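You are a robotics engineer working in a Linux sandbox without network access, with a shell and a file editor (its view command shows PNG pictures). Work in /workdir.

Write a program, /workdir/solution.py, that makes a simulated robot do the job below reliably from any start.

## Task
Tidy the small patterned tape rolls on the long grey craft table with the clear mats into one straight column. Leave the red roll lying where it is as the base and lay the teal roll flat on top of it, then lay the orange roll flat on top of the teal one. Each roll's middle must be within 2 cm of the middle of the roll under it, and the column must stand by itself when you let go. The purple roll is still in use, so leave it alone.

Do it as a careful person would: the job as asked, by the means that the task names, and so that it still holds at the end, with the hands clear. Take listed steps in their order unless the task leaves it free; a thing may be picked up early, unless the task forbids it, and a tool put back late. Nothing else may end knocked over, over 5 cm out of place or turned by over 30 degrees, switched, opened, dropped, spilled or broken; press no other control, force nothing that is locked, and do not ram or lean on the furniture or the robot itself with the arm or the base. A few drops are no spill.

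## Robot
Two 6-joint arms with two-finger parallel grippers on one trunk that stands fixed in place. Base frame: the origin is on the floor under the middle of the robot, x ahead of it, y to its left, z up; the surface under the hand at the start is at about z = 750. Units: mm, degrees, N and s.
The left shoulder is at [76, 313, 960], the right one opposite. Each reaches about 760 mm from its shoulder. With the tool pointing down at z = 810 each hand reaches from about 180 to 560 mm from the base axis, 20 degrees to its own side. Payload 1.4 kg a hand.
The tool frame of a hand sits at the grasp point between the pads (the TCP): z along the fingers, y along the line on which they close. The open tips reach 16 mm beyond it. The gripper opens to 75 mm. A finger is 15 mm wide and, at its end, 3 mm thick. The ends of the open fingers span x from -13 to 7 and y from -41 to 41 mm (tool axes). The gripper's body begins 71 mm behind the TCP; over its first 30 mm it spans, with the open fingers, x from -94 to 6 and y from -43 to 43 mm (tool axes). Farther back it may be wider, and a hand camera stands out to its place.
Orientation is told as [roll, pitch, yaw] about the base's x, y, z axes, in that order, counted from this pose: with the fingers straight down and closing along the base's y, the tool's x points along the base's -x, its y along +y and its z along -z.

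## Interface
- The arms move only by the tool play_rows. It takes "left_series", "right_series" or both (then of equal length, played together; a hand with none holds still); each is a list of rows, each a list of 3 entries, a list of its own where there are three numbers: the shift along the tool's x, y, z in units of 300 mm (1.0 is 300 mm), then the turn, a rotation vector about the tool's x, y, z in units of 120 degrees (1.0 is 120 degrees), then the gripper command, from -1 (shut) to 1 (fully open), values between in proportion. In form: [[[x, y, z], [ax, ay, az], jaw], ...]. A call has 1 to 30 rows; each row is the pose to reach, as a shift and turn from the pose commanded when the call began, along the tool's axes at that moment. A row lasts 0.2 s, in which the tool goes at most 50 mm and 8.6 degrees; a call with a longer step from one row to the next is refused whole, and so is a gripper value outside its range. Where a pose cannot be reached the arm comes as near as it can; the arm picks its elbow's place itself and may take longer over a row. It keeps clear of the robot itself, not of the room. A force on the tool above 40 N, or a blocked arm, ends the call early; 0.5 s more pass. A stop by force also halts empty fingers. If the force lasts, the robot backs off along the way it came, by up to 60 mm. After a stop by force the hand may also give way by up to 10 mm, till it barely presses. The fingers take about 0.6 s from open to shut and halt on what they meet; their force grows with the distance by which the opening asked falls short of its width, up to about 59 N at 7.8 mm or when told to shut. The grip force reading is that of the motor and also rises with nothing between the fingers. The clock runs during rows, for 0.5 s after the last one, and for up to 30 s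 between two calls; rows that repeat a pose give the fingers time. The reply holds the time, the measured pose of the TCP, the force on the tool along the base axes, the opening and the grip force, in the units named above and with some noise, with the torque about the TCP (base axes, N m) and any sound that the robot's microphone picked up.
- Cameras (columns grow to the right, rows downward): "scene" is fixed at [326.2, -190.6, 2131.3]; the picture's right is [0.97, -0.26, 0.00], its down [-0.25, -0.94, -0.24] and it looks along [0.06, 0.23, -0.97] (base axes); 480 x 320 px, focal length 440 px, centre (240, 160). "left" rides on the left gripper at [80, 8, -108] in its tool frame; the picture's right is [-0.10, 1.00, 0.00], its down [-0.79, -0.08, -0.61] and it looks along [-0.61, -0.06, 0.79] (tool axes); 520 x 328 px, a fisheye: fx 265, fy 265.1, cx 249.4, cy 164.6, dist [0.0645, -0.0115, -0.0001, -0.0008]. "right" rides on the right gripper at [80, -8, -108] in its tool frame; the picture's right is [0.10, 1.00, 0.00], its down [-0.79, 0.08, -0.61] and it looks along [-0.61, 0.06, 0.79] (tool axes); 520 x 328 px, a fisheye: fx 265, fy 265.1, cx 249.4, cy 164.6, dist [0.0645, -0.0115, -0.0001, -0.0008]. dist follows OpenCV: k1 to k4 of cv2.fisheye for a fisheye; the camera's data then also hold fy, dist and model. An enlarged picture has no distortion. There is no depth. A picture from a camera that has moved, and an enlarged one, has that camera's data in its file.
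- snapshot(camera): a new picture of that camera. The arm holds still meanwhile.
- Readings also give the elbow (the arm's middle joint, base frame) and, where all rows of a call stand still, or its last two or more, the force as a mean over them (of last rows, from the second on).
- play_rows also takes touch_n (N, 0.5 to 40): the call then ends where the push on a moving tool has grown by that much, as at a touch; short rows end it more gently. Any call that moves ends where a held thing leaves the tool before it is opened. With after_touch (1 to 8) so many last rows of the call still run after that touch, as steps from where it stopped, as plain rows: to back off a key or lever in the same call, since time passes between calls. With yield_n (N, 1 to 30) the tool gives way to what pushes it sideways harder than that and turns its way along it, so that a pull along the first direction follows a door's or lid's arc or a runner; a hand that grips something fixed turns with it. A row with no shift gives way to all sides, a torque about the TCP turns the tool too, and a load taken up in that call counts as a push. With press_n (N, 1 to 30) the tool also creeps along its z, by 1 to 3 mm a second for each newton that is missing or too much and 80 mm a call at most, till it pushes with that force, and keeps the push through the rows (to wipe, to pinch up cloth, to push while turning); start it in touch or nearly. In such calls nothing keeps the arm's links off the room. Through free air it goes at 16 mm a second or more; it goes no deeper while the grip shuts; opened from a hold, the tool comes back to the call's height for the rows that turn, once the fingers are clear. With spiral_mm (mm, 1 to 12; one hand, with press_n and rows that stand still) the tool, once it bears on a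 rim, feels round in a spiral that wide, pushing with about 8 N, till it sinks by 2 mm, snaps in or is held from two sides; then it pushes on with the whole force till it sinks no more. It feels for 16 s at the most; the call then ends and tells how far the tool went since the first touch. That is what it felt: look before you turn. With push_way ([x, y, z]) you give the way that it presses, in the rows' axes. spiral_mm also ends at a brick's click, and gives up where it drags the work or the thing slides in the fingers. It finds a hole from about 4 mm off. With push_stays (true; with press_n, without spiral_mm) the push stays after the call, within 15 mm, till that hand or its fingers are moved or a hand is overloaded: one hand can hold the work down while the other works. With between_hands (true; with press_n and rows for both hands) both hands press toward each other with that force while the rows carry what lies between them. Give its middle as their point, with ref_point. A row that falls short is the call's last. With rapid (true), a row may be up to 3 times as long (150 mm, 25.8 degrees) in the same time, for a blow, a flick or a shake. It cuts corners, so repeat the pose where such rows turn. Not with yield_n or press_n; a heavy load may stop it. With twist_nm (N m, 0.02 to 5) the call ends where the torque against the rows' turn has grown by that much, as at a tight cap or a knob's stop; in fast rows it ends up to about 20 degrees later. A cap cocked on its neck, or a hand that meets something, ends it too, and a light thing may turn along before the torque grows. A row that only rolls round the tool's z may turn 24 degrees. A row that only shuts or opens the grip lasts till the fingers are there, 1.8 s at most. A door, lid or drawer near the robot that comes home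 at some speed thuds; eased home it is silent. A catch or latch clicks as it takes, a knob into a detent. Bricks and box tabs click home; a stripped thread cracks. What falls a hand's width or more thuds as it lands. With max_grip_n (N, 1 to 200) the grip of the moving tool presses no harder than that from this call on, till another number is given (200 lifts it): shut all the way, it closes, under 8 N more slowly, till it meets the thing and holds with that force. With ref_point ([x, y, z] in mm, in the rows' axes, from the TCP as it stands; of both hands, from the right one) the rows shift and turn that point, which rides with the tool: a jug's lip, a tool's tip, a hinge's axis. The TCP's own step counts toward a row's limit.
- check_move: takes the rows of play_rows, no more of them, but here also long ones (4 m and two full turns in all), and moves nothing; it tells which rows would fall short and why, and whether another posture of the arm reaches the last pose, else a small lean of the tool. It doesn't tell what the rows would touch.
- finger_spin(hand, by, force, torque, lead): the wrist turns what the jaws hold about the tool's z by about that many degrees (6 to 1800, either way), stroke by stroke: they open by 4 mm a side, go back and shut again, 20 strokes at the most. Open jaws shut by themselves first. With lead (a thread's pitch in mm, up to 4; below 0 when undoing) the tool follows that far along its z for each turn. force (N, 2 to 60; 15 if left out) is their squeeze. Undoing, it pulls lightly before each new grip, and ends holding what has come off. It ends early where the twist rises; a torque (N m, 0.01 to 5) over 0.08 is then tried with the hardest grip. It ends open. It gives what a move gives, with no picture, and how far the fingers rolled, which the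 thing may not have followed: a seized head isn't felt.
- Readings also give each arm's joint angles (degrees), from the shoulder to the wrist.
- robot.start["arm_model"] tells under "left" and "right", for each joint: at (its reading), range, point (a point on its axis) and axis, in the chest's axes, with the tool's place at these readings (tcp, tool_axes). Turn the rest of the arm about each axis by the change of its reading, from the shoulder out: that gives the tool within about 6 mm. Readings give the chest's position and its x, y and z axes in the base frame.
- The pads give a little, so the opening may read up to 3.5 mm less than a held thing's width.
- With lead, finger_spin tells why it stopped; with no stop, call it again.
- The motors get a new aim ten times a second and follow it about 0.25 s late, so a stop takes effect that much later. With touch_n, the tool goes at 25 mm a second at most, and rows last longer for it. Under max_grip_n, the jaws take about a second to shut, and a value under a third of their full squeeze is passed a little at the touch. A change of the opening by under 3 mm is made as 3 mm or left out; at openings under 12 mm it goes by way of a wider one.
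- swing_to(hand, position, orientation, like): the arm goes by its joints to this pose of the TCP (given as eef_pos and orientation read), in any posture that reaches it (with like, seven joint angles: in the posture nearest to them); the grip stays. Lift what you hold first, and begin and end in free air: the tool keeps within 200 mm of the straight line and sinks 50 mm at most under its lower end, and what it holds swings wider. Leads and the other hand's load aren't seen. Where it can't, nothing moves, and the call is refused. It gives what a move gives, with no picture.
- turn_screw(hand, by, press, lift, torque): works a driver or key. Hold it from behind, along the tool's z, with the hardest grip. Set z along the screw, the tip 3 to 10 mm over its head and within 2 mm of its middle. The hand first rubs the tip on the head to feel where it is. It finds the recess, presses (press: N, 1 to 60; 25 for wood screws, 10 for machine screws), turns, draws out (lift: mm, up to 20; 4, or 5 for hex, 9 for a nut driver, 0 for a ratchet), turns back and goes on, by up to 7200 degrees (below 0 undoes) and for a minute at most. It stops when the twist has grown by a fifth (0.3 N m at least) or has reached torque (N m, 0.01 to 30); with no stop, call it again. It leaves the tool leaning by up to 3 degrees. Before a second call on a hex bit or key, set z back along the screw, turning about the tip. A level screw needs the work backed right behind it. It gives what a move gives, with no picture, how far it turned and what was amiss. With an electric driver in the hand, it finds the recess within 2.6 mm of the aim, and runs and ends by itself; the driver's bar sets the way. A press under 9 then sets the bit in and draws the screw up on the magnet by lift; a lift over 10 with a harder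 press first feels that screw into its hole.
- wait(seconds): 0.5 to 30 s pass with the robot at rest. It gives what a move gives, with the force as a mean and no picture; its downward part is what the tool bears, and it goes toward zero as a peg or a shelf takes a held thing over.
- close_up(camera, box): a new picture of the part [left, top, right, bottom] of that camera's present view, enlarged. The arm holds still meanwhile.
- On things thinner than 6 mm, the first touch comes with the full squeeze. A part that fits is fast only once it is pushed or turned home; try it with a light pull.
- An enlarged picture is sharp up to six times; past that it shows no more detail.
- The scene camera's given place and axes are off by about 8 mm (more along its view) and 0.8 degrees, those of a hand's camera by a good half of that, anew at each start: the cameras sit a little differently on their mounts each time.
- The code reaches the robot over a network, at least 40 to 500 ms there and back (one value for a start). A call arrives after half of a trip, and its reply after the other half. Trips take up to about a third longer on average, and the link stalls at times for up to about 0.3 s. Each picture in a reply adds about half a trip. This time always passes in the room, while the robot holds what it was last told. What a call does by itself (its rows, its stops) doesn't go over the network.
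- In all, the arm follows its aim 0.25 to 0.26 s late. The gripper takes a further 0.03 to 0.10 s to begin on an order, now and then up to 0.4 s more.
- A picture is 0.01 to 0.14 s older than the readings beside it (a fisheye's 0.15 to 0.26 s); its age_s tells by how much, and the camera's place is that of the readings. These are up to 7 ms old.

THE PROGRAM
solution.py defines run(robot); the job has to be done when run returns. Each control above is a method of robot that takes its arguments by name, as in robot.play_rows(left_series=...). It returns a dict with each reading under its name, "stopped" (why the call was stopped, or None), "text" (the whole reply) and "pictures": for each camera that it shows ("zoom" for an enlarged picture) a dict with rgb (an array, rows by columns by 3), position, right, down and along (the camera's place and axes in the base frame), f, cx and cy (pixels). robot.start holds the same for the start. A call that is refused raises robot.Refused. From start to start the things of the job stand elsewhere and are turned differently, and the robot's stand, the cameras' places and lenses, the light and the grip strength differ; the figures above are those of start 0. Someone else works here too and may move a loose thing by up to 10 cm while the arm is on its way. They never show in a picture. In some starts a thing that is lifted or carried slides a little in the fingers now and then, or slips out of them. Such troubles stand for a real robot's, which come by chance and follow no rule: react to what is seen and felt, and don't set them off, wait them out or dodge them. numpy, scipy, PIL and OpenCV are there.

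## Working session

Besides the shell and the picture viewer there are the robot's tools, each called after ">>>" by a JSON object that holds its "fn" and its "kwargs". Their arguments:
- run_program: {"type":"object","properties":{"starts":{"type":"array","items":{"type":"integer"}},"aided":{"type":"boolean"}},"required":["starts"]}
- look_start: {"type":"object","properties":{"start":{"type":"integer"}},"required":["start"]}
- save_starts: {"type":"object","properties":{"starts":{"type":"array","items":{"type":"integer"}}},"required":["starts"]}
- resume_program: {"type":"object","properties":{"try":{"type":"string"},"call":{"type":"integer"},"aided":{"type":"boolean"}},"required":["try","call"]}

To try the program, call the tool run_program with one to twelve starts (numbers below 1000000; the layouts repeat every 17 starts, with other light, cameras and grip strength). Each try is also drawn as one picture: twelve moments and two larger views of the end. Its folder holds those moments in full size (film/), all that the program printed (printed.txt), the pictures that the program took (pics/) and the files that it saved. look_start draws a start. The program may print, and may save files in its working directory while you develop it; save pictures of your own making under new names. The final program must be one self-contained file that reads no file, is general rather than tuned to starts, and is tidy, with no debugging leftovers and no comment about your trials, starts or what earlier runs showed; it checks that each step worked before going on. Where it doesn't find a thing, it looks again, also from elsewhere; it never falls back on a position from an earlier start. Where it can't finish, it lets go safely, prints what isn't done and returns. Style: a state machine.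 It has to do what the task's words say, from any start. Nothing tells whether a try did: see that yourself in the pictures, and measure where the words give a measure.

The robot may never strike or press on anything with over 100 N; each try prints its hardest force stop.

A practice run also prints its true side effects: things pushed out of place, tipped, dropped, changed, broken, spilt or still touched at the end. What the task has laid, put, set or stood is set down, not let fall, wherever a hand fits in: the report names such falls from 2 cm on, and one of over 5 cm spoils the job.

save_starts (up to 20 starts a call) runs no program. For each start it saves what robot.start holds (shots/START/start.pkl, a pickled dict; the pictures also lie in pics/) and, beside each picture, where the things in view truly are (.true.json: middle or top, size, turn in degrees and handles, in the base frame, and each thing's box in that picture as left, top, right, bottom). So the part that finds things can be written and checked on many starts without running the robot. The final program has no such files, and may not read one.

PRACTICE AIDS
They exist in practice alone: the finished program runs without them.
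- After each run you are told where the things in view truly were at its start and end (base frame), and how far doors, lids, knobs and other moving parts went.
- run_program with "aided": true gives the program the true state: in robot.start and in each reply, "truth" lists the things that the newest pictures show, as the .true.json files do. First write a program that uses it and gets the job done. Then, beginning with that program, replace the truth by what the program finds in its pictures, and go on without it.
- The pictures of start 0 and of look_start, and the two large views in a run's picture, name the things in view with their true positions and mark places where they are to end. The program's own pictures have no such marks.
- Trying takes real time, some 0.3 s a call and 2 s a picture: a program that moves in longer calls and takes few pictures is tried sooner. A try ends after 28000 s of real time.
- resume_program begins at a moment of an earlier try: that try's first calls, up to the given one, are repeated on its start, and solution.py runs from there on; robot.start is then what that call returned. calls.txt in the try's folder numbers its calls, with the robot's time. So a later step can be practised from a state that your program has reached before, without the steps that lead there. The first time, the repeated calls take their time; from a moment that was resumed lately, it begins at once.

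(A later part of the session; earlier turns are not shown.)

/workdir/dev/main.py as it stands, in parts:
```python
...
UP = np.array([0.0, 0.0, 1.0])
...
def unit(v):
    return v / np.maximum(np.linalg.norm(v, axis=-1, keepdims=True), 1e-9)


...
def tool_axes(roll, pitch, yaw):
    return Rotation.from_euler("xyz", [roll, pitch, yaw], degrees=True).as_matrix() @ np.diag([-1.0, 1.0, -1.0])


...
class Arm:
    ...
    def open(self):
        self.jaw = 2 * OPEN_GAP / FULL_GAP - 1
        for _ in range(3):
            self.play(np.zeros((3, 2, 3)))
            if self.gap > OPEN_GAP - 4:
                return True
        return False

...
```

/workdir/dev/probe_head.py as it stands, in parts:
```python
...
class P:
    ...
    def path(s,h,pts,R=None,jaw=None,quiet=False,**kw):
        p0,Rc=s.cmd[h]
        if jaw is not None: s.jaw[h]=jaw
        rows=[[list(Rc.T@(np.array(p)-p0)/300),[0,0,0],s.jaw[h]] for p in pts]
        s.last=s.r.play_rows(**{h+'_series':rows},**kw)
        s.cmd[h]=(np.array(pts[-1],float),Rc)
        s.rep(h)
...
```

```bash
cd /workdir && cat > dev/rel.py <<'E'
import pickle,sys,numpy as np
sys.path.insert(0,'dev'); from main import *
np.set_printoptions(linewidth=220,suppress=True,precision=1)
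def tr(rep):
    t=rep.get('truth'); t=t['things'] if isinstance(t,dict) else t
    t=[x for x in t if x['name']=='washi tape']
    return dict(zip(('teal','red','orange','purple'),t)) if len(t)==4 else None
rows=[]
for r in sys.argv[1:]:
    O=pickle.load(open(f'{r}/obs.pkl','rb')); st,log=pickle.load(open(f'{r}/log.pkl','rb'))
    for a,b in zip(O,O[1:]):
        if a['state']=='touch_down' and b['state']=='inspect':
            ta,tb=tr(log[a['n']-1][2]),tr(log[b['n']-1][2])
            if not(ta and tb): continue
            c,bs=a['colour'],a['base']; s=a['side']
            reps=[rep for k,kw,rep in log[:b['n']] if s+'_eef_pos' in rep and k=='play_rows']
            i=max(i for i,x in enumerate(reps) if x[s+'_finger_gap']<60)
            R=tool_axes(*reps[i][s+'_orientation']); H=np.array([-unit(R[:,0]*[1,1,0]),unit(R[:,1]*[1,1,0]),UP])
            d=H@(np.array(tb[c]['centre'])-ta[c]['centre']); db=H@(np.array(tb[bs]['centre'])-ta[bs]['centre'])
            dh=H@(np.array(reps[i+1][s+'_eef_pos'])-reps[i][s+'_eef_pos']); dr=H@(np.array(reps[i+2][s+'_eef_pos'])-reps[i+1][s+'_eef_pos'])
            m,ax=b['held'][:2] if b['held'] else a['held'][:2]
            tip=(np.array([7,0,16])-m)@ax
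            off=np.hypot(*(np.array(tb[c]['centre'])-tb[bs]['centre'])[:2])
            rows.append((np.hypot(*d[:2]),r[5:],c,s[0],'roll',d,'base',db,'hand',dh,'rise',dr,'gap',reps[i][s+'_finger_gap'],'tip %.1f'%tip,'dyaw',tb[c]['yaw']-ta[c]['yaw'],'z',ta[c]['centre'][2],'off %.0f'%off))
rows.sort(key=lambda x:-x[0])
for x in rows[:16]: print(*x[1:])
print(len(rows),np.percentile([x[0] for x in rows],[50,75,90,100]))
print('tips',np.percentile([float(x[14][4:]) for x in rows],[0,5,25,50,75,100]))
print('off',np.percentile([float(x[-1][4:]) for x in rows],[50,75,90,100]))
E
python3 dev/rel.py runs/01[1-5]_*; sed -n '/^LOST/,$p' runs/015_start45/dev.txt | cut -c1-230 | grep -v "mount\|true" | head -60
```

```text
015_start50 teal l roll [ 1.9 -7.   0. ] base [0. 0. 0.] hand [-1.5 -0.1 -3.2] rise [ 0.9  0.3 41.6] gap 43.4 tip -5.7 dyaw -5.0 z 774.0 off 7
011_start10 teal l roll [-2.3  5.9  0. ] base [0. 0. 0.] hand [-2.1  0.8 -4. ] rise [-0.4  0.8 39.7] gap 42.8 tip -6.9 dyaw -4.0 z 774.0 off 3
015_start56 orange l roll [-0.3  5.4 -1. ] base [0.6 3.6 0. ] hand [-0.3 -0.  -0.8] rise [ 3.   0.3 42.4] gap 42.8 tip -6.4 dyaw 0.0 z 790.0 off 1
012_start19 teal l roll [-0.4  4.5 -1. ] base [0. 0. 0.] hand [-0.5 -0.2 -2. ] rise [ 0.3  0.5 37.6] gap 43.2 tip -7.4 dyaw -1.0 z 775.0 off 4
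012_start24 teal r roll [0.2 4.5 0. ] base [0. 0. 0.] hand [ 0.1  0.2 -0.8] rise [ 1.2  0.8 37.5] gap 42.8 tip -5.4 dyaw 0.0 z 774.0 off 4
014_start37 teal r roll [-0.2 -4.5 -1. ] base [0. 0. 0.] hand [-1.7 -0.  -2.9] rise [ 2.4  0.1 42.1] gap 42.9 tip -7.3 dyaw 0.0 z 775.0 off 5
015_start51 orange l roll [ 0.4  3.6 -1. ] base [-0.   2.2  0. ] hand [0.1 0.2 0. ] rise [ 1.6 -0.1 40.6] gap 43.1 tip -7.5 dyaw -1.0 z 790.0 off 2
011_start15 teal l roll [-0.  -3.6  0. ] base [0. 0. 0.] hand [-0.6  0.4 -3.2] rise [-0.3 -0.1 37.7] gap 42.9 tip -5.1 dyaw 0.0 z 774.0 off 5
013_start31 teal r roll [ 1.3 -1.9 -2. ] base [0. 0. 0.] hand [ 2.  -0.6  0.4] rise [-1.9  0.6 39.5] gap 43.7 tip -6.5 dyaw 0.0 z 776.0 off 4
015_start48 orange r roll [-0.1 -2.2  0. ] base [0. 0. 0.] hand [ 0.8  0.6 -0.5] rise [ 0.8 -0.2 39.3] gap 47.9 tip -5.6 dyaw 1.0 z 789.0 off 3
012_start25 orange l roll [ 1.4 -0.4 -1. ] base [0. 0. 0.] hand [ 0.1 -0.8 -0.9] rise [-0.8  0.8 33.1] gap 49.0 tip -6.7 dyaw 0.0 z 790.0 off 4
014_start40 orange r roll [-0.4  1.4  0. ] base [0.5 0.9 0. ] hand [0.5 0.7 0.7] rise [ 0.3  0.1 35. ] gap 42.8 tip -6.3 dyaw 0.0 z 789.0 off 1
014_start44 orange r roll [-0.4  1.4 -1. ] base [0. 0. 0.] hand [-1.1 -0.3 -2.6] rise [ 1.9  0.4 43.6] gap 48.0 tip -4.9 dyaw 0.0 z 790.0 off 1
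014_start43 teal l roll [-0.5 -1.3  0. ] base [0. 0. 0.] hand [ 0.1  0.2 -0.2] rise [ 0.6  0.4 36.9] gap 47.7 tip -6.2 dyaw 3.0 z 774.0 off 3
011_start13 orange r roll [ 0.9 -0.5  0. ] base [0. 0. 0.] hand [-1.7 -0.5 -5.8] rise [ 1.4 -0.  40.6] gap 48.7 tip -6.6 dyaw 0.0 z 789.0 off 4
011_start11 orange l roll [ 0.5 -0.9  0. ] base [-0.4 -1.4  0. ] hand [ 0.1 -0.   0.5] rise [ 0.6  1.1 33.9] gap 48.6 tip -7.0 dyaw 0.0 z 789.0 off 2
93 [0.  1.  2.1 7.3]
tips [-9.7 -7.1 -6.4 -5.9 -5.5  5.5]
off [2. 3. 4. 7.]
LOST call 30 t 41.0
   move l [556.1  33.6 881.9] by [ 0.  0. 45.] err [ 0.1  0.2 -3.4] [0.1 0.2 0. ] gap 0.0 10.5
SURVEY call 31 t 42.6
   move l [290. 450. 930.] by [-266.2  416.2   51.5] err [-0.9 -2.4  8.6] [ 0.6 -0.1 -0.1] gap 0.0 9.8
   rolls {'red': array([540.4,  42.9, 759.5]), 'orange': array([514.4, -68.2, 766.6]), 'purple': array([751.2, 166.9, 755.5]), 'teal': array([554.2,  20.8, 774.5])}
PLAN call 36 t 47.6
   plan teal -> red left 30 -59
APPROACH call 36 t 47.6
   move l [539.3  46.1 857. ] by [ 250.3 -401.6  -82.2] err [-0.4  1.6 -2.9] [0.9 0.2 0.4] gap 68.2 0.1
   look 39 skew [ 1.6 -0.8 -0.5] red [540.1  41.  760. ] t0.7 s0.84 v0.68 | orange [518.1 -80.2 760.3] t0.0 s0.98 v0.99 | teal [565.7  26.7 767.2] t32.9 s0.66 v1.00 
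   plan teal -> red left 30 -28
DESCEND call 39 t 55.9
   move l [561.9  28.8 824.7] by [ 23.  -18.9 -29.4] err [-0.4 -2.1  0.8] [ 0.  -0.1 -0.6] gap 68.2 0.0
   look 41 skew [ 1.6 -0.8 -0.5] red [541.3  41.1 760.3] t0.8 s0.58 v1.00 | orange [521.8 -81.2 760.7] t0.1 s0.92 v0.38 | teal [566.3  28.3 768.6] t36.8 s0.62 v0.84 
   move l [562.5  30.4 805.1] by [  1.    3.7 -20.4] err [-1.5 -0.7  1.2] [-0.  -0.1  0.2] gap 68.2 0.0
   look 43 skew [ 1.6 -0.8 -0.5] red [542.1  43.3 759.9] t1.1 s0.63 v1.00 | orange [523.1 -79.2 760.7] t0.1 s0.91 v0.35 | teal [563.3  32.  773.7] t30.5 s0.52 v0.87 
   move l [559.4  34.1 810.2] by [-1.6  4.4  3.9] err [-0.3 -0.4 -2.8] [ 0.1  0.3 -0.2] gap 68.2 0.1
   look 45 skew [ 1.6 -0.8 -0.5] red [543.8  43.  762.2] t1.4 s0.63 v1.00 | orange [526.5 -83.  761.6] t0.1 s0.80 v0.38 
BACK_OFF call 45 t 63.5
   move l [559.1  33.7 852.4] by [ 0.  0. 45.] err [-0.6  1.7  2.4] [-0.1 -0.3  0.1] gap 68.2 0.1
PLAN call 46 t 66.1
   plan teal -> red left 30 -28
APPROACH call 46 t 66.1
   move l [537.4  45.8 856.2] by [-21.2  10.5   1.2] err [-0.1 -0.8  0.1] [ 0.   0.  -0.3] gap 68.2 0.1
   look 49 skew [ 1.6  0.7 -0.5] red [541.1  42.8 761. ] t1.4 s0.81 v0.72 | orange [520.7 -78.5 761. ] t0.0 s0.98 v1.00 | teal [568.1  28.8 767.7] t33.6 s0.61 v1.00 
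   plan teal -> red left 30 -28
DESCEND call 49 t 69.0
   move l [564.5  30.7 825.3] by [ 27.2 -14.3 -31. ] err [ 2.9  0.9 -0.5] [-0.2 -0.1  0.3] gap 68.2 0.2
   look 51 skew [ 1.6  0.7 -0.5] red [540.9  44.4 760.6] t0.7 s0.57 v1.00 | orange [520.7 -76.7 760.8] t0.1 s0.97 v0.26 | teal [565.7  31.7 768.5] t38.8 s0.63 v0.84 
   move l [562.1  33.6 805.1] by [ -5.3   2.  -19.7] err [-0.5 -0.7  1. ] [0.1 0.4 0.1] gap 68.2 0.0
   look 53 skew [ 1.6  0.7 -0.5] red [541.   42.7 761.4] t0.6 s0.62 v1.00 | orange [521.1 -79.1 761.3] t0.1 s0.97 v0.28 | teal [566.5  29.8 772. ] t31.7 s0.54 v0.87 
   move l [563.   31.7 784.6] by [  1.4  -1.2 -21.5] err [0.5 1.  0.3] [-0.1 -0.2  0.1] gap 68.2 0.1
   look 55 skew [ 1.6  0.7 -0.5] red [541.2  43.8 760.5] t0.6 s0.65 v1.00 | orange [521.3 -77.6 761. ] t0.0 s0.96 v0.18 
BACK_OFF call 55 t 76.0
   move l [563.5  32.7 829.9] by [ 0.  0. 45.] err [ 1.7 -0.3 -1.3] [ 0.1  0.2 -0. ] gap 68.2 0.0
PLAN call 56 t 78.8
   plan teal -> red left 30 -28
APPROACH call 56 t 78.8
   move l [540.6  43.6 854.5] by [-24.8  11.5  25.2] err [-1.1  1.3 -0.6] [-0.  -0.2  0.2] gap 68.2 0.1
   look 59 skew [ 1.6  0.8 -0.5] red [540.8  41.6 760.8] t1.3 s0.82 v0.71 | orange [519.9 -79.3 761.2] t0.0 s0.98 v1.00 | teal [565.2  28.8 768.1] t38.0 s0.60 v1.00 
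   plan teal -> red left 25 -28
DESCEND call 59 t 81.5
   move l [562.4  30.4 825.9] by [ 22.9 -14.5 -28. ] err [ 0.9 -2.1 -0.9] [-0.   0.1 -0.3] gap 68.2 0.1
   look 61 skew [ 1.6  0.8 -0.5] red [539.2  42.  760.9] t0.9 s0.59 v1.00 | orange [518.3 -78.8 761.1] t0.1 s0.91 v0.34 | teal [564.5  29.  769.8] t33.6 s0.79 v0.84 
   move l [561.6  30.5 806.7] by [ -1.7   2.2 -18.3] err [-0.3  2.3 -1.6] [0.3 0.3 0.1] gap 68.2 0.0
   look 63 skew [ 1.6  0.8 -0.5] red [541.1  43.7 761.4] t0.6 s0.62 v1.00 | orange [521.1 -78.2 761.3] t0.1 s0.93 v0.33 | teal [566.1  30.9 770.6] t35.0 s0.63 v0.85 
   move l [563.4  32.4 783.5] by [  2.1  -0.4 -21.6] err [-1.1 -1.8 -2.4] [-0.  -0.  -0.1] gap 68.2 0.0
   look 65 skew [ 1.6  0.8 -0.5] red [540.3  42.7 760.8] t0.6 s0.66 v1.00 | orange [519.7 -78.4 761.1] t0.0 s0.96 v0.19 | teal [580.9  42.  768.5] t27.0 s0.53 v0.72 
BACK_OFF call 65 t 88.6
   move l [562.3  30.6 826.1] by [ 0.  0. 45.] err [ 4.3 -0.7  0.7] [-0.1 -0.2 -0. ] gap 68.2 0.2
PLAN call 66 t 91.4
   plan teal -> red left 30 -16
APPROACH call 66 t 91.4
   move l [552.7  50.3 851. ] by [-14.   20.5  24. ] err [-1.8  0.   2.5] [-0.4 -0.2  0. ] gap 68.2 0.1
   look 69 skew [ 1.4  1.1 -0.4] red [542.5  44.7 760.5] t1.4 s0.62 v1.00 | orange [522.1 -76.3 761.1] t0.0 s0.98 v1.00 
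   plan teal -> red left 30 -16
SURVEY call 69 t 94.4
   move l [290. 450. 930.] by [-260.9  399.7   76.5] err [-4.6 -0.7 -2.2] [ 0.3 -0.4  0.1] gap 68.2 0.0
   rolls {'red': array([542.5,  44.7, 760.5]), 'orange': array([522.1, -76.3, 761.1]), 'purple': array([751.2, 166.9, 755.5]), 'teal': array([554.2,  20.8, 775.5])}
PLAN call 74 t 100.2
```

```bash
cd /workdir && wc -l dev/main.py && sed -n 1,480p dev/main.py
```

```text
925 dev/main.py
"""Stacks the teal and then the orange tape roll on the red one.

The scene camera finds the rolls roughly. A hand camera then measures each roll's
place and tilt against the fingertips, by fitting a ring to its outline. The hand
leans away from its shoulder as far as the reach asks, equally at both ends of the
way, so that the roll stays level. Units: mm, degrees and N.
"""
import cv2
import numpy as np
from scipy.ndimage import gaussian_filter1d, map_coordinates
from scipy.spatial.transform import Rotation

UP = np.array([0.0, 0.0, 1.0])

# The rolls and the table.
COLUMN = ("red", "teal", "orange")                 # from the bottom up
HUES = {"red": (342, 25), "orange": (38, 30), "teal": (190, 34), "purple": (264, 32)}
RADIUS, BORE, HEIGHT = 24.7, 16.05, 15.0
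GRIP_WIDTHS = (38.0, 55.0)                         # what the fingers may read across a roll
TABLE = 752.0
ON_TABLE = TABLE + HEIGHT / 2                      # height of a lying roll's middle
AREA = ((260, -480), (840, 520))                   # the part of the table that is searched
LOOKOUTS = ((320, 280), (480, 280), (480, 60), (320, 40))   # where a hand looks from, y to its own side

# The hand, in its tool frame.
GRIP_POINT = np.array([2.5, 0.0, 13.0])            # where a roll's middle is taken
FINGER_OUTLINE = np.array([[-24.7, 0, -10.4], [-3, 0, 16], [7, 0.4, 15.7], [7, 2.4, 16],
                           [7, 7.1, -11.5], [7, 13.1, -25]])   # y counts from the pad outward
FINGER_BASE = np.array([[7, 0, -71], [7, 33, -71], [-70, 0, -66]])
CAMERA_BODY, CAMERA_RADIUS = np.array([94.0, 0.0, -125.0]), 18.0
CLOSE_VIEW = [125, 15, 375, 205]                   # hand picture round the fingertips
OPEN_GAP, FULL_GAP, GRIP_FORCE = 68.0, 75.0, 25.0
JOINT_PLAY = np.radians([0.16, 0.87, 0.38, 0.3, 0.27, 0.25])   # lead that friction asks for
POSE_WEIGHTS = np.repeat([1.0, 200.0], 3)          # a radian counts as 200 mm
LEAST_ELBOW, MOST_SKEW = np.radians([20, 10])

# How the job is done.
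LEANS = range(20, 46, 5)
HOVER, CARRY_GAP = 70.0, 20.0                      # of the empty hand, of a held roll over the others
WELL_PLACED, STILL_GOOD = 7.0, 14.0                # offsets from the roll underneath
MOST_PLANS, MOST_CARRIES = 16, 4


def unit(v):
    return v / np.maximum(np.linalg.norm(v, axis=-1, keepdims=True), 1e-9)


def turn(rotvec):
    return Rotation.from_rotvec(rotvec).as_matrix()


def rotvec(matrix):
    return Rotation.from_matrix(matrix).as_rotvec()


def levelling(axis):
    """The rotation vector that turns this axis upright."""
    return unit(np.cross(axis, UP)) * np.arccos(np.clip(axis[2], -1, 1))


def tool_axes(roll, pitch, yaw):
    return Rotation.from_euler("xyz", [roll, pitch, yaw], degrees=True).as_matrix() @ np.diag([-1.0, 1.0, -1.0])


def apart(a, b):
    """Horizontal distance."""
    return float(np.hypot(*(a - b)[:2]))


def hovering(position, axes):
    """The place over this one, and a little short of it, from which the hand looks first."""
    return position + HOVER * UP + 25 * unit(axes[:, 0] * [1, 1, 0])


class Roll:
    """A roll's pose. seen: the share of its outline in view; support: the share of that found."""

    def __init__(self, middle, axis=UP, support=0.0, seen=0.0):
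        self.middle, self.axis = np.array(middle, float), unit(np.array(axis, float))
        self.support, self.seen = support, seen

    @property
    def tilt(self):
        return float(np.degrees(np.arccos(min(1.0, abs(self.axis[2])))))

    def lies_on(self, lower):
        return apart(self.middle, lower.middle) < 1.8 * RADIUS and self.middle[2] > lower.middle[2] + HEIGHT / 3

    def moved(self, rotation, pivot, to):
        return Roll(to + rotation @ (self.middle - pivot), rotation @ self.axis, self.support, self.seen)

    def rim(self, angles, radius, heights, toward):
        """Points round the axis, counted from the side facing `toward`, and their outward ways."""
        first = unit(np.cross(np.cross(self.axis, toward - self.middle), self.axis))
        outward = np.outer(np.cos(angles), first) + np.outer(np.sin(angles), np.cross(self.axis, first))
        return self.middle + radius * outward + np.outer(heights * np.ones(len(angles)), self.axis), outward

    def hull(self):
        angles = np.linspace(0, 4 * np.pi, 48, endpoint=False)
        return self.rim(angles, RADIUS, np.repeat([-HEIGHT / 2, HEIGHT / 2], 24), np.zeros(3))[0]

    def outline(self, eye):
        """The edges seen from there: points, their tangents and their ways out of the tape."""
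        sight = eye - self.middle
        aside = np.linalg.norm(np.cross(sight, self.axis))
        flank = np.arccos(RADIUS / max(aside, RADIUS))
        angles = np.linspace(-np.pi, np.pi, 72, endpoint=False)
        outer, out = self.rim(angles, RADIUS, np.where(abs(angles) < flank, -HEIGHT / 2, HEIGHT / 2), eye)
        inner, into = self.rim(np.linspace(-np.pi, np.pi, 48, endpoint=False), BORE, HEIGHT / 2, eye)
        count = int(round(7 * aside / np.linalg.norm(sight)))
        heights = HEIGHT * ((np.arange(count) + 0.5) / max(count, 1) - 0.5)
        wall, off = self.rim(np.repeat([-flank, flank], count), RADIUS, np.tile(heights, 2), eye)
        tangents = [np.cross(self.axis, out), np.cross(self.axis, into), np.tile(self.axis, (2 * count, 1))]
        return np.vstack([outer, inner, wall]), np.vstack(tangents), np.vstack([out, -into, off])


class View:
    """A white-balanced picture with its camera. `bodies` are convex point sets that hide things."""

    def __init__(self, picture):
        self.picture = picture
        self.eye = np.array(picture["position"], float)
        self.axes = np.array([picture["right"], picture["down"], picture["along"]], float)
        self.bodies = []
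        rgb = picture["rgb"].astype(np.float32)
        value = rgb.max(2)
        pale = (value - rgb.min(2) < 0.25 * value) & (value >= np.median(value))
        white = np.median(rgb[pale], axis=0) if pale.any() else np.full(3, 200, np.float32)
        self.enough = 0.55 if white.max() < 245 else 0.45      # support to ask for; glare wipes out edges
        rgb = cv2.GaussianBlur(rgb / white, (0, 0), 0.6)
        a, b = rgb[..., 0] - (rgb[..., 1] + rgb[..., 2]) / 2, (rgb[..., 1] - rgb[..., 2]) * 0.866
        self.value, self.chroma, self.hue = rgb.max(2), np.hypot(a, b), np.degrees(np.arctan2(b, a))

    def project(self, points):
        lens = self.picture
        local = (points - self.eye) @ self.axes.T
        if lens.get("model") == "fisheye":
            off = np.maximum(np.hypot(local[..., 0], local[..., 1]), 1e-9)
            angle = np.minimum(np.arctan2(off, local[..., 2]), 1.4)
            scale = angle * np.polyval([*lens["dist"][::-1], 1.0], angle ** 2) / off
        else:
            scale = 1 / np.maximum(local[..., 2], 1e-3)
        focal = [lens["f"], lens.get("fy", lens["f"])]
        return local[..., :2] * scale[..., None] * focal + [lens["cx"] - 0.5, lens["cy"] - 0.5]

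    @staticmethod
    def sample(image, pixels, outside=0.0):
        return map_coordinates(image, [pixels[..., 1], pixels[..., 0]], order=1, cval=outside)

    def across(self, points, tangents, outward):
        """The pixels of edge points, and the edge's outward normals in the picture."""
        at = self.project(points)
        normals = unit(self.project(points + 0.1 * tangents) - at)[:, ::-1] * [1, -1]
        side = np.sign(((self.project(points + 0.1 * outward) - at) * normals).sum(1))
        return at, normals * side[:, None]

    def tint(self, colour):
        hue, width = HUES[colour]
        off = abs((self.hue - hue + 180) % 360 - 180)
        return self.chroma * np.clip((width - off) / 8 + 0.5, 0, 1)

    def hidden(self):
        mask = np.zeros(self.value.shape, np.uint8)
        for body in self.bodies:
            corners = np.clip(self.project(body), -2000, 2000).round().astype(np.int32)
            cv2.fillConvexPoly(mask, cv2.convexHull(corners), 1)
        return cv2.dilate(mask, np.ones((5, 5), np.uint8)).astype(np.float32)

    def candidates(self, colour, low, high, level):
        """The places in a rectangle, at this height, that look most like a lying roll."""
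        coloured = np.clip((self.tint(colour) - 0.06) / 0.2, 0, 1)
        hidden = self.hidden()
        xs, ys = np.meshgrid(np.arange(low[0], high[0], 3.0), np.arange(low[1], high[1], 3.0))
        places = np.stack([xs.ravel(), ys.ravel(), np.full(xs.size, level)], 1)

        def ring(count, radius, near_height=HEIGHT / 2):
            near = unit((self.eye - places) * [1, 1, 0])[:, None]
            angles = (np.arange(count)[None, :, None] + 0.5) * 2 * np.pi / count
            points = places[:, None] + radius * (np.cos(angles) * near + np.sin(angles) * np.cross(UP, near))
            pixels = self.project(points + np.where(np.cos(angles) > 0, near_height, HEIGHT / 2) * UP)
            free = self.sample(hidden, pixels, 1.0) < 0.5
            return (self.sample(coloured, pixels) * free).sum(1) / np.maximum(free.sum(1), 0.6 * count)

        face = (RADIUS + BORE) / 2
        places = places[ring(6, face) > 0.15]
        score = ring(24, face) - 0.7 * ring(8, BORE / 2) - ring(24, RADIUS + 8, -HEIGHT / 2)
        found = []
        while len(found) < 3 and len(score) and score.max() > 0.15:
            best = places[score.argmax()]
            found.append(Roll(best))
            score[np.linalg.norm(places - best, axis=1) < RADIUS] = 0
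        return found

    def fit(self, colour, guess, slack=5.0, shift_sd=(30, 30, 30), tilt_sd=8.0):
        """Draws the outline of a guessed roll, some `slack` off, onto the colour's edges."""
        tint, hidden = self.tint(colour), self.hidden()
        roll = Roll(guess.middle, guess.axis)
        per_mm = self.picture["f"] / np.linalg.norm(self.eye - roll.middle)
        offsets = np.arange(-2.5 * slack * per_mm - 3, 2.5 * slack * per_mm + 3, 0.5)
        prior = np.diag(1 / np.r_[shift_sd, np.radians([tilt_sd, tilt_sd])] ** 2)
        finest = max(1.0, 0.4 * per_mm)
        for width in np.geomspace(max(slack * per_mm, finest), finest, 10):
            points, tangents, outward = roll.outline(self.eye)
            at, normals = self.across(points, tangents, outward)
            free = self.sample(hidden, at, 1.0) < 0.5
            if free.sum() < 15:
                return Roll(guess.middle, guess.axis)
            miss, strength = self.edges(tint, hidden, at, normals, offsets, width)
            strength = free * np.clip(strength / max(np.percentile(strength[free], 75), 1e-3), 0, 1)
            hinges = np.linalg.svd(roll.axis[None])[2][1:]
            motions = [*np.eye(3), *(np.cross(hinge, points - roll.middle) for hinge in hinges)]
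            slope = np.stack([((self.project(points + 0.01 * m) - at) * normals).sum(1) / 0.01 for m in motions], 1)
            to_guess = np.r_[guess.middle - roll.middle, hinges @ np.cross(roll.axis, guess.axis)]
            step = np.zeros(5)
            for _ in range(4):
                weight = (strength / width / (1 + ((miss - slope @ step) / (0.6 * width)) ** 2)) ** 2
                step = np.linalg.solve(slope.T @ (weight[:, None] * slope) + prior,
                                       slope.T @ (weight * miss) + prior @ to_guess)
            roll = Roll(roll.middle + step[:3], turn(step[3:] @ hinges) @ roll.axis)
        inside, outside = (self.sample(tint, at + way * (per_mm + 1) * normals) for way in (-1, 1))
        found = (abs(miss - slope @ step) < 1.5 * finest) & (inside - outside > 0.06) & (outside < 0.6 * inside)
        return Roll(roll.middle, roll.axis, found[free].mean(), free.mean())

    def edges(self, tint, hidden, at, normals, offsets, width):
        """How far along each normal the colour ends, and how sharply."""
        lines = at[:, None] + offsets[None, :, None] * normals[:, None]
        drop = -gaussian_filter1d(self.sample(tint, lines), max(1.2, 0.3 * width), axis=1, order=1)
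        drop *= self.sample(hidden, lines, 1.0) < 0.5
        best = np.clip((drop * np.exp(-0.5 * (offsets / (1.5 * width)) ** 2)).argmax(1), 1, len(offsets) - 2)
        before, peak, after = (drop[np.arange(len(at)), best + k] for k in (-1, 0, 1))
        between = np.clip(0.5 * (after - before) / np.maximum(2 * peak - before - after, 1e-6), -1, 1)
        return offsets[best] + 0.5 * between, peak

    def search(self, colour, low, high, level, *guesses):
        """The roll that shows best in a rectangle or near one of the guesses, or None."""
        fits = [self.fit(colour, guess) for guess in (*self.candidates(colour, low, high, level), *guesses)]
        fits = [self.fit(colour, Roll(roll.middle), slack=2.0, tilt_sd=0.5)
                if roll.seen < 0.7 and roll.tilt < 12 else roll for roll in fits]
        fits = [roll for roll in fits if roll.support > self.enough and roll.seen > 0.5]
        return max(fits, key=lambda roll: roll.support * roll.seen, default=None)

    def search_leaning(self, colour, place):
        """A roll near this place that may lean any way, or None."""
        blur = 0.6 * RADIUS * self.picture["f"] / np.linalg.norm(self.eye - place)
        blob = cv2.GaussianBlur(np.clip(self.tint(colour), 0.1, 0.3), (0, 0), blur)
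        places = place + np.stack(np.meshgrid(*[np.arange(-80, 81, 2)] * 2, 0), -1).reshape(-1, 3)
        middle = places[self.sample(blob, self.project(places)).argmax()]
        leans = [np.radians(tilt) * np.array([np.cos(way), np.sin(way), 0])
                 for tilt in (22, 44) for way in np.radians(range(0, 360, 45))]
        fits = [self.fit(colour, Roll(middle, turn(lean) @ UP), tilt_sd=15.0) for lean in leans]
        fits = [roll for roll in fits if roll.support > self.enough - 0.05 and roll.seen > 0.5]
        return max(fits, key=lambda roll: roll.support * roll.seen, default=None)

    def follow(self, colour, places):
        """A level, partly hidden roll near one of these places, or None."""
        fits = [self.fit(colour, Roll(place), slack=3.0, shift_sd=(4, 4, 1), tilt_sd=0.5) for place in places]
        fits = [roll for roll, place in zip(fits, places)
                if roll.support > 0.4 and np.linalg.norm(roll.middle - place) < 12]
        return max(fits, key=lambda roll: roll.support, default=None)


class Arm:
    """One arm: its readings, reach, moves and camera.

    Tool axes are the true ones: the read ones turned by `skew`, which is learnt from
    how rolls that lie flat appear. Positions count from the TCP as it is read.
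    """

    def __init__(self, robot, side):
        self.robot, self.side = robot, side
        self.outward = 1 if side == "left" else -1
        model = robot.start["arm_model"][side]
        chest, chest_axes = np.array(robot.start["chest position"]), np.array(robot.start["chest axes"]).T
        self.joints = [i for i, (low, high) in enumerate(model["range"]) if high > low]
        self.zero = np.radians(model["at"])[self.joints]
        self.limits = np.radians(np.array(model["range"])[self.joints] + [3, -3])
        self.limits[2, 0] = LEAST_ELBOW
        self.pivots = chest + np.array(model["point"])[self.joints] @ chest_axes.T
        self.hinges = unit(np.array(model["axis"])[self.joints] @ chest_axes.T)
        self.tool = chest + chest_axes @ model["tcp"], chest_axes @ np.array(model["tool_axes"]).T
        self.skew, self.mounts = np.eye(3), []
        self.lead, self.jaw = np.zeros(len(self.joints)), 1.0
        self.read(robot.start)
        self.camera = self.read_axes.T @ (robot.start["pictures"][side]["position"] - self.position)

    def read(self, reply):
        self.position = np.array(reply[self.side + "_eef_pos"], float)
        self.read_axes = tool_axes(*reply[self.side + "_orientation"])
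        self.angles = np.radians(reply[self.side + "_joint angles"])[self.joints]
        self.gap, self.squeeze = reply[self.side + "_finger_gap"], reply[self.side + "_grasp_force"]

    @property
    def axes(self):
        return self.read_axes @ self.skew

    def bearing(self, point):
        return float(np.degrees(np.arctan2(*(point - self.pivots[0])[1::-1])))

    def forward(self, angles):
        """The TCP, its axes as read, and the Jacobian."""
        turns = turn(self.hinges * (angles - self.zero)[:, None])
        rotation, shift, pivots, hinges = np.eye(3), np.zeros(3), [], []
        for pivot, hinge, joint_turn in zip(self.pivots, self.hinges, turns):
            pivots.append(rotation @ pivot + shift)
            hinges.append(rotation @ hinge)
            rotation = rotation @ joint_turn
            shift = pivots[-1] - rotation @ pivot
        tcp = rotation @ self.tool[0] + shift
        return tcp, rotation @ self.tool[1], np.hstack([np.cross(hinges, tcp - np.array(pivots)), hinges]).T

    @staticmethod
    def joint_step(jacobian, motion):
        """The change of the joints that gives this shift and turn of the TCP, slightly damped."""
        jacobian = POSE_WEIGHTS[:, None] * jacobian
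        return np.linalg.solve(jacobian.T @ jacobian + 25 * np.eye(6), jacobian.T @ (POSE_WEIGHTS * motion))

    def solve(self, position, axes):
        """Joint angles for a pose, or None where it is out of reach."""
        angles = self.angles
        for _ in range(25):
            tcp, read_axes, jacobian = self.forward(angles)
            error = np.r_[position - tcp, rotvec(axes @ (read_axes @ self.skew).T)]
            if np.linalg.norm(POSE_WEIGHTS * error) < 0.5:
                return angles
            step = self.joint_step(jacobian, error)
            angles = np.clip(angles + step * min(1, 0.4 / abs(step).max()), *self.limits.T)
        return None

    def reaches(self, position, axes, margin):
        """Whether this pose and those over it lie within reach by the margin."""
        farther = position + margin * unit((position - self.pivots[0]) * [1, 1, 0])
        return all(self.solve(p, axes) is not None for p in (farther, farther + 45 * UP, hovering(farther, axes)))

    def move(self, position, axes=None, speed=120.0):
        """Goes straight to a pose, leading the joints by their play. False if it was stopped."""
        axes = self.axes if axes is None else axes
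        way = np.r_[position - self.position, rotvec(axes @ self.axes.T)]
        count = int(np.ceil(max(np.linalg.norm(way[:3]) / (0.2 * speed), np.linalg.norm(way[3:]) / np.radians(4.4), 2)))
        parts = (1 - np.cos(np.linspace(0, np.pi, count + 1))) / 2
        angles, rows = self.angles, []
        jacobian = self.forward(angles)[2]
        led = jacobian @ self.lead
        for part, step in zip(parts[1:], np.diff(parts)):
            change = self.joint_step(jacobian, step * way)
            angles = angles + change
            jacobian = self.forward(angles)[2]
            self.lead = np.clip(self.lead + np.clip(6 * change, -JOINT_PLAY, JOINT_PLAY), -JOINT_PLAY, JOINT_PLAY)
            shift, spin = (part * way + jacobian @ self.lead - led).reshape(2, 3) @ self.read_axes
            rows.append([shift / 300, np.degrees(spin) / 120])
        return self.play(rows + rows[-1:])

    def play(self, rows, **options):
        """Plays rows of shift and turn, in as many calls as they need."""
        done = np.zeros((2, 3))
        for first in range(0, len(rows), 30):
            back = turn(np.radians(120 * done[1])).T
            part = [[*((row - done) @ back.T).tolist(), self.jaw] for row in np.array(rows[first:first + 30])]
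            reply = self.robot.play_rows(**{self.side + "_series": part}, **options)
            self.read(reply)
            if reply["stopped"]:
                self.lead = np.zeros(6)
                return False
            done = np.array(rows[first:first + 30][-1])
        return True

    def open(self):
        self.jaw = 2 * OPEN_GAP / FULL_GAP - 1
        for _ in range(3):
            self.play(np.zeros((3, 2, 3)))
            if self.gap > OPEN_GAP - 4:
                return True
        return False

    def shut(self):
        self.jaw = -1.0
        for _ in range(4):
            self.play(np.zeros((3, 2, 3)), max_grip_n=GRIP_FORCE)
            if self.squeeze > 0.5 * GRIP_FORCE or self.gap < RADIUS:
                break
        return GRIP_WIDTHS[0] < self.gap < GRIP_WIDTHS[1]

    def holds(self):
        return self.jaw < 0 and self.gap > 5 and self.squeeze > 0.3 * GRIP_FORCE

    def rise(self, height):
        """Goes straight up, at least nearly that far."""
        level = self.position[2] + height
        for _ in range(2):
            if self.position[2] < level - 6:
                self.move(self.position + (level - self.position[2]) * UP, speed=60)

    def park(self):
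        place = np.array([290.0, self.outward * 450, 930.0])
        for _ in range(3):
            if np.linalg.norm(self.position - place) < 30:
                return True
            self.move(place, tool_axes(0, -LEANS[0], self.bearing(place) / 2))
        return False

    @staticmethod
    def fingers(points, gap):
        """Points of a finger, for both fingers, in the tool frame."""
        return [(points + [0, gap / 2, 0]) * [1, side, 1] for side in (-1, 1)]

    def look(self, close=False):
        """A picture from the hand at rest, with the camera where it truly sits."""
        for _ in range(3):
            if close:
                view = View(self.robot.close_up(camera=self.side, box=CLOSE_VIEW)["pictures"]["zoom"])
            else:
                view = View(self.robot.snapshot(camera=self.side)["pictures"][self.side])
            if np.linalg.norm(self.position + self.read_axes @ self.camera - view.eye) < 1.6:
                break
            self.read(self.robot.wait(seconds=0.5))        # the arm was still settling
        truly = self.axes @ self.read_axes.T
        view.eye, view.axes = self.position + truly @ (view.eye - self.position), view.axes @ truly.T
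        if self.jaw > 0 and len(self.mounts) < 3:
            self.find_mount(view)
        if self.mounts:
            view.eye = view.eye + self.axes @ np.median(self.mounts, axis=0)
        view.bodies = [self.position + finger @ self.axes.T
                       for finger in self.fingers(np.vstack([FINGER_OUTLINE, FINGER_BASE]), self.gap)]
        return view

    def find_mount(self, view):
        """Finds how far the camera is off its given place, from the dark fingers' outline."""
        points, tangents, outward = [], [], []
        for finger in self.fingers(FINGER_OUTLINE, self.gap):
            for a, b in zip(finger, finger[1:]):
                for part in np.linspace(0.15, 0.85, 6):
                    points.append(a + part * (b - a))
                    tangents.append(unit(b - a))
                    outward.append(points[-1] - finger[[0, 3, 5]].mean(0))
        points, tangents, outward = (np.array(v) @ self.axes.T for v in (points, tangents, outward))
        points += self.position
        normals = view.across(points, tangents, outward)[1]
        per_mm = view.picture["f"] / np.linalg.norm(view.eye - self.position)
        grid = np.stack(np.meshgrid(*[np.arange(-6, 7)] * 3), -1).reshape(-1, 3)
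        shift = np.zeros(3)
        for step in (2.2, 0.7, 0.2):
            shifts = shift + step * grid
            at = view.project(points - (shifts @ self.axes.T)[:, None])
            reach = max(0.6 * step * per_mm, 1.0) * normals
            contrast = view.sample(view.value, at + reach) - view.sample(view.value, at - reach)
            shift = shifts[contrast.mean(1).argmax()]
        at = view.project(points - self.axes @ shift)
        contrast = view.sample(view.value, at + per_mm * normals) - view.sample(view.value, at - per_mm * normals)
        if (contrast > 0.15).mean() > 0.8:
            self.mounts.append(shift)


def leaning_grip(lean):
    """How a lying roll sits in the tool frame when the hand takes it with this lean."""
    return Roll(GRIP_POINT, tool_axes(0, -lean, 0).T @ UP)


def hand_pose(grip, middle, yaw):
    """The hand's place and axes at which a roll, gripped like this, lies level at `middle`."""
    axes = tool_axes(0, 0, yaw)
    axes = turn(levelling(axes @ grip.axis)) @ axes
    return middle - axes @ grip.middle, axes


def clearance(position, axes, rolls):
    """The least distance of the open fingers and the camera from these rolls, and of the camera from the table."""
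    fingers = np.vstack(Arm.fingers(np.vstack([FINGER_OUTLINE, FINGER_OUTLINE[:2] + [0, 4, 0]]), OPEN_GAP))
    points = position + np.vstack([fingers, CAMERA_BODY]) @ axes.T
    radii = np.r_[np.ones(len(fingers)), CAMERA_RADIUS]
    least = points[-1, 2] - CAMERA_RADIUS - points[:-1, 2].min() + 5
    for roll in rolls:
        offset = points - roll.middle
        beside = np.maximum(np.hypot(offset[:, 0], offset[:, 1]) - RADIUS, 0)
        least = min(least, (np.hypot(beside, np.maximum(offset[:, 2] - HEIGHT / 2, 0)) - radii).min())
    return least


class Job:
    """The state machine. Each state is a method that returns the next one, or None at the end."""

    def __init__(self, robot):
```

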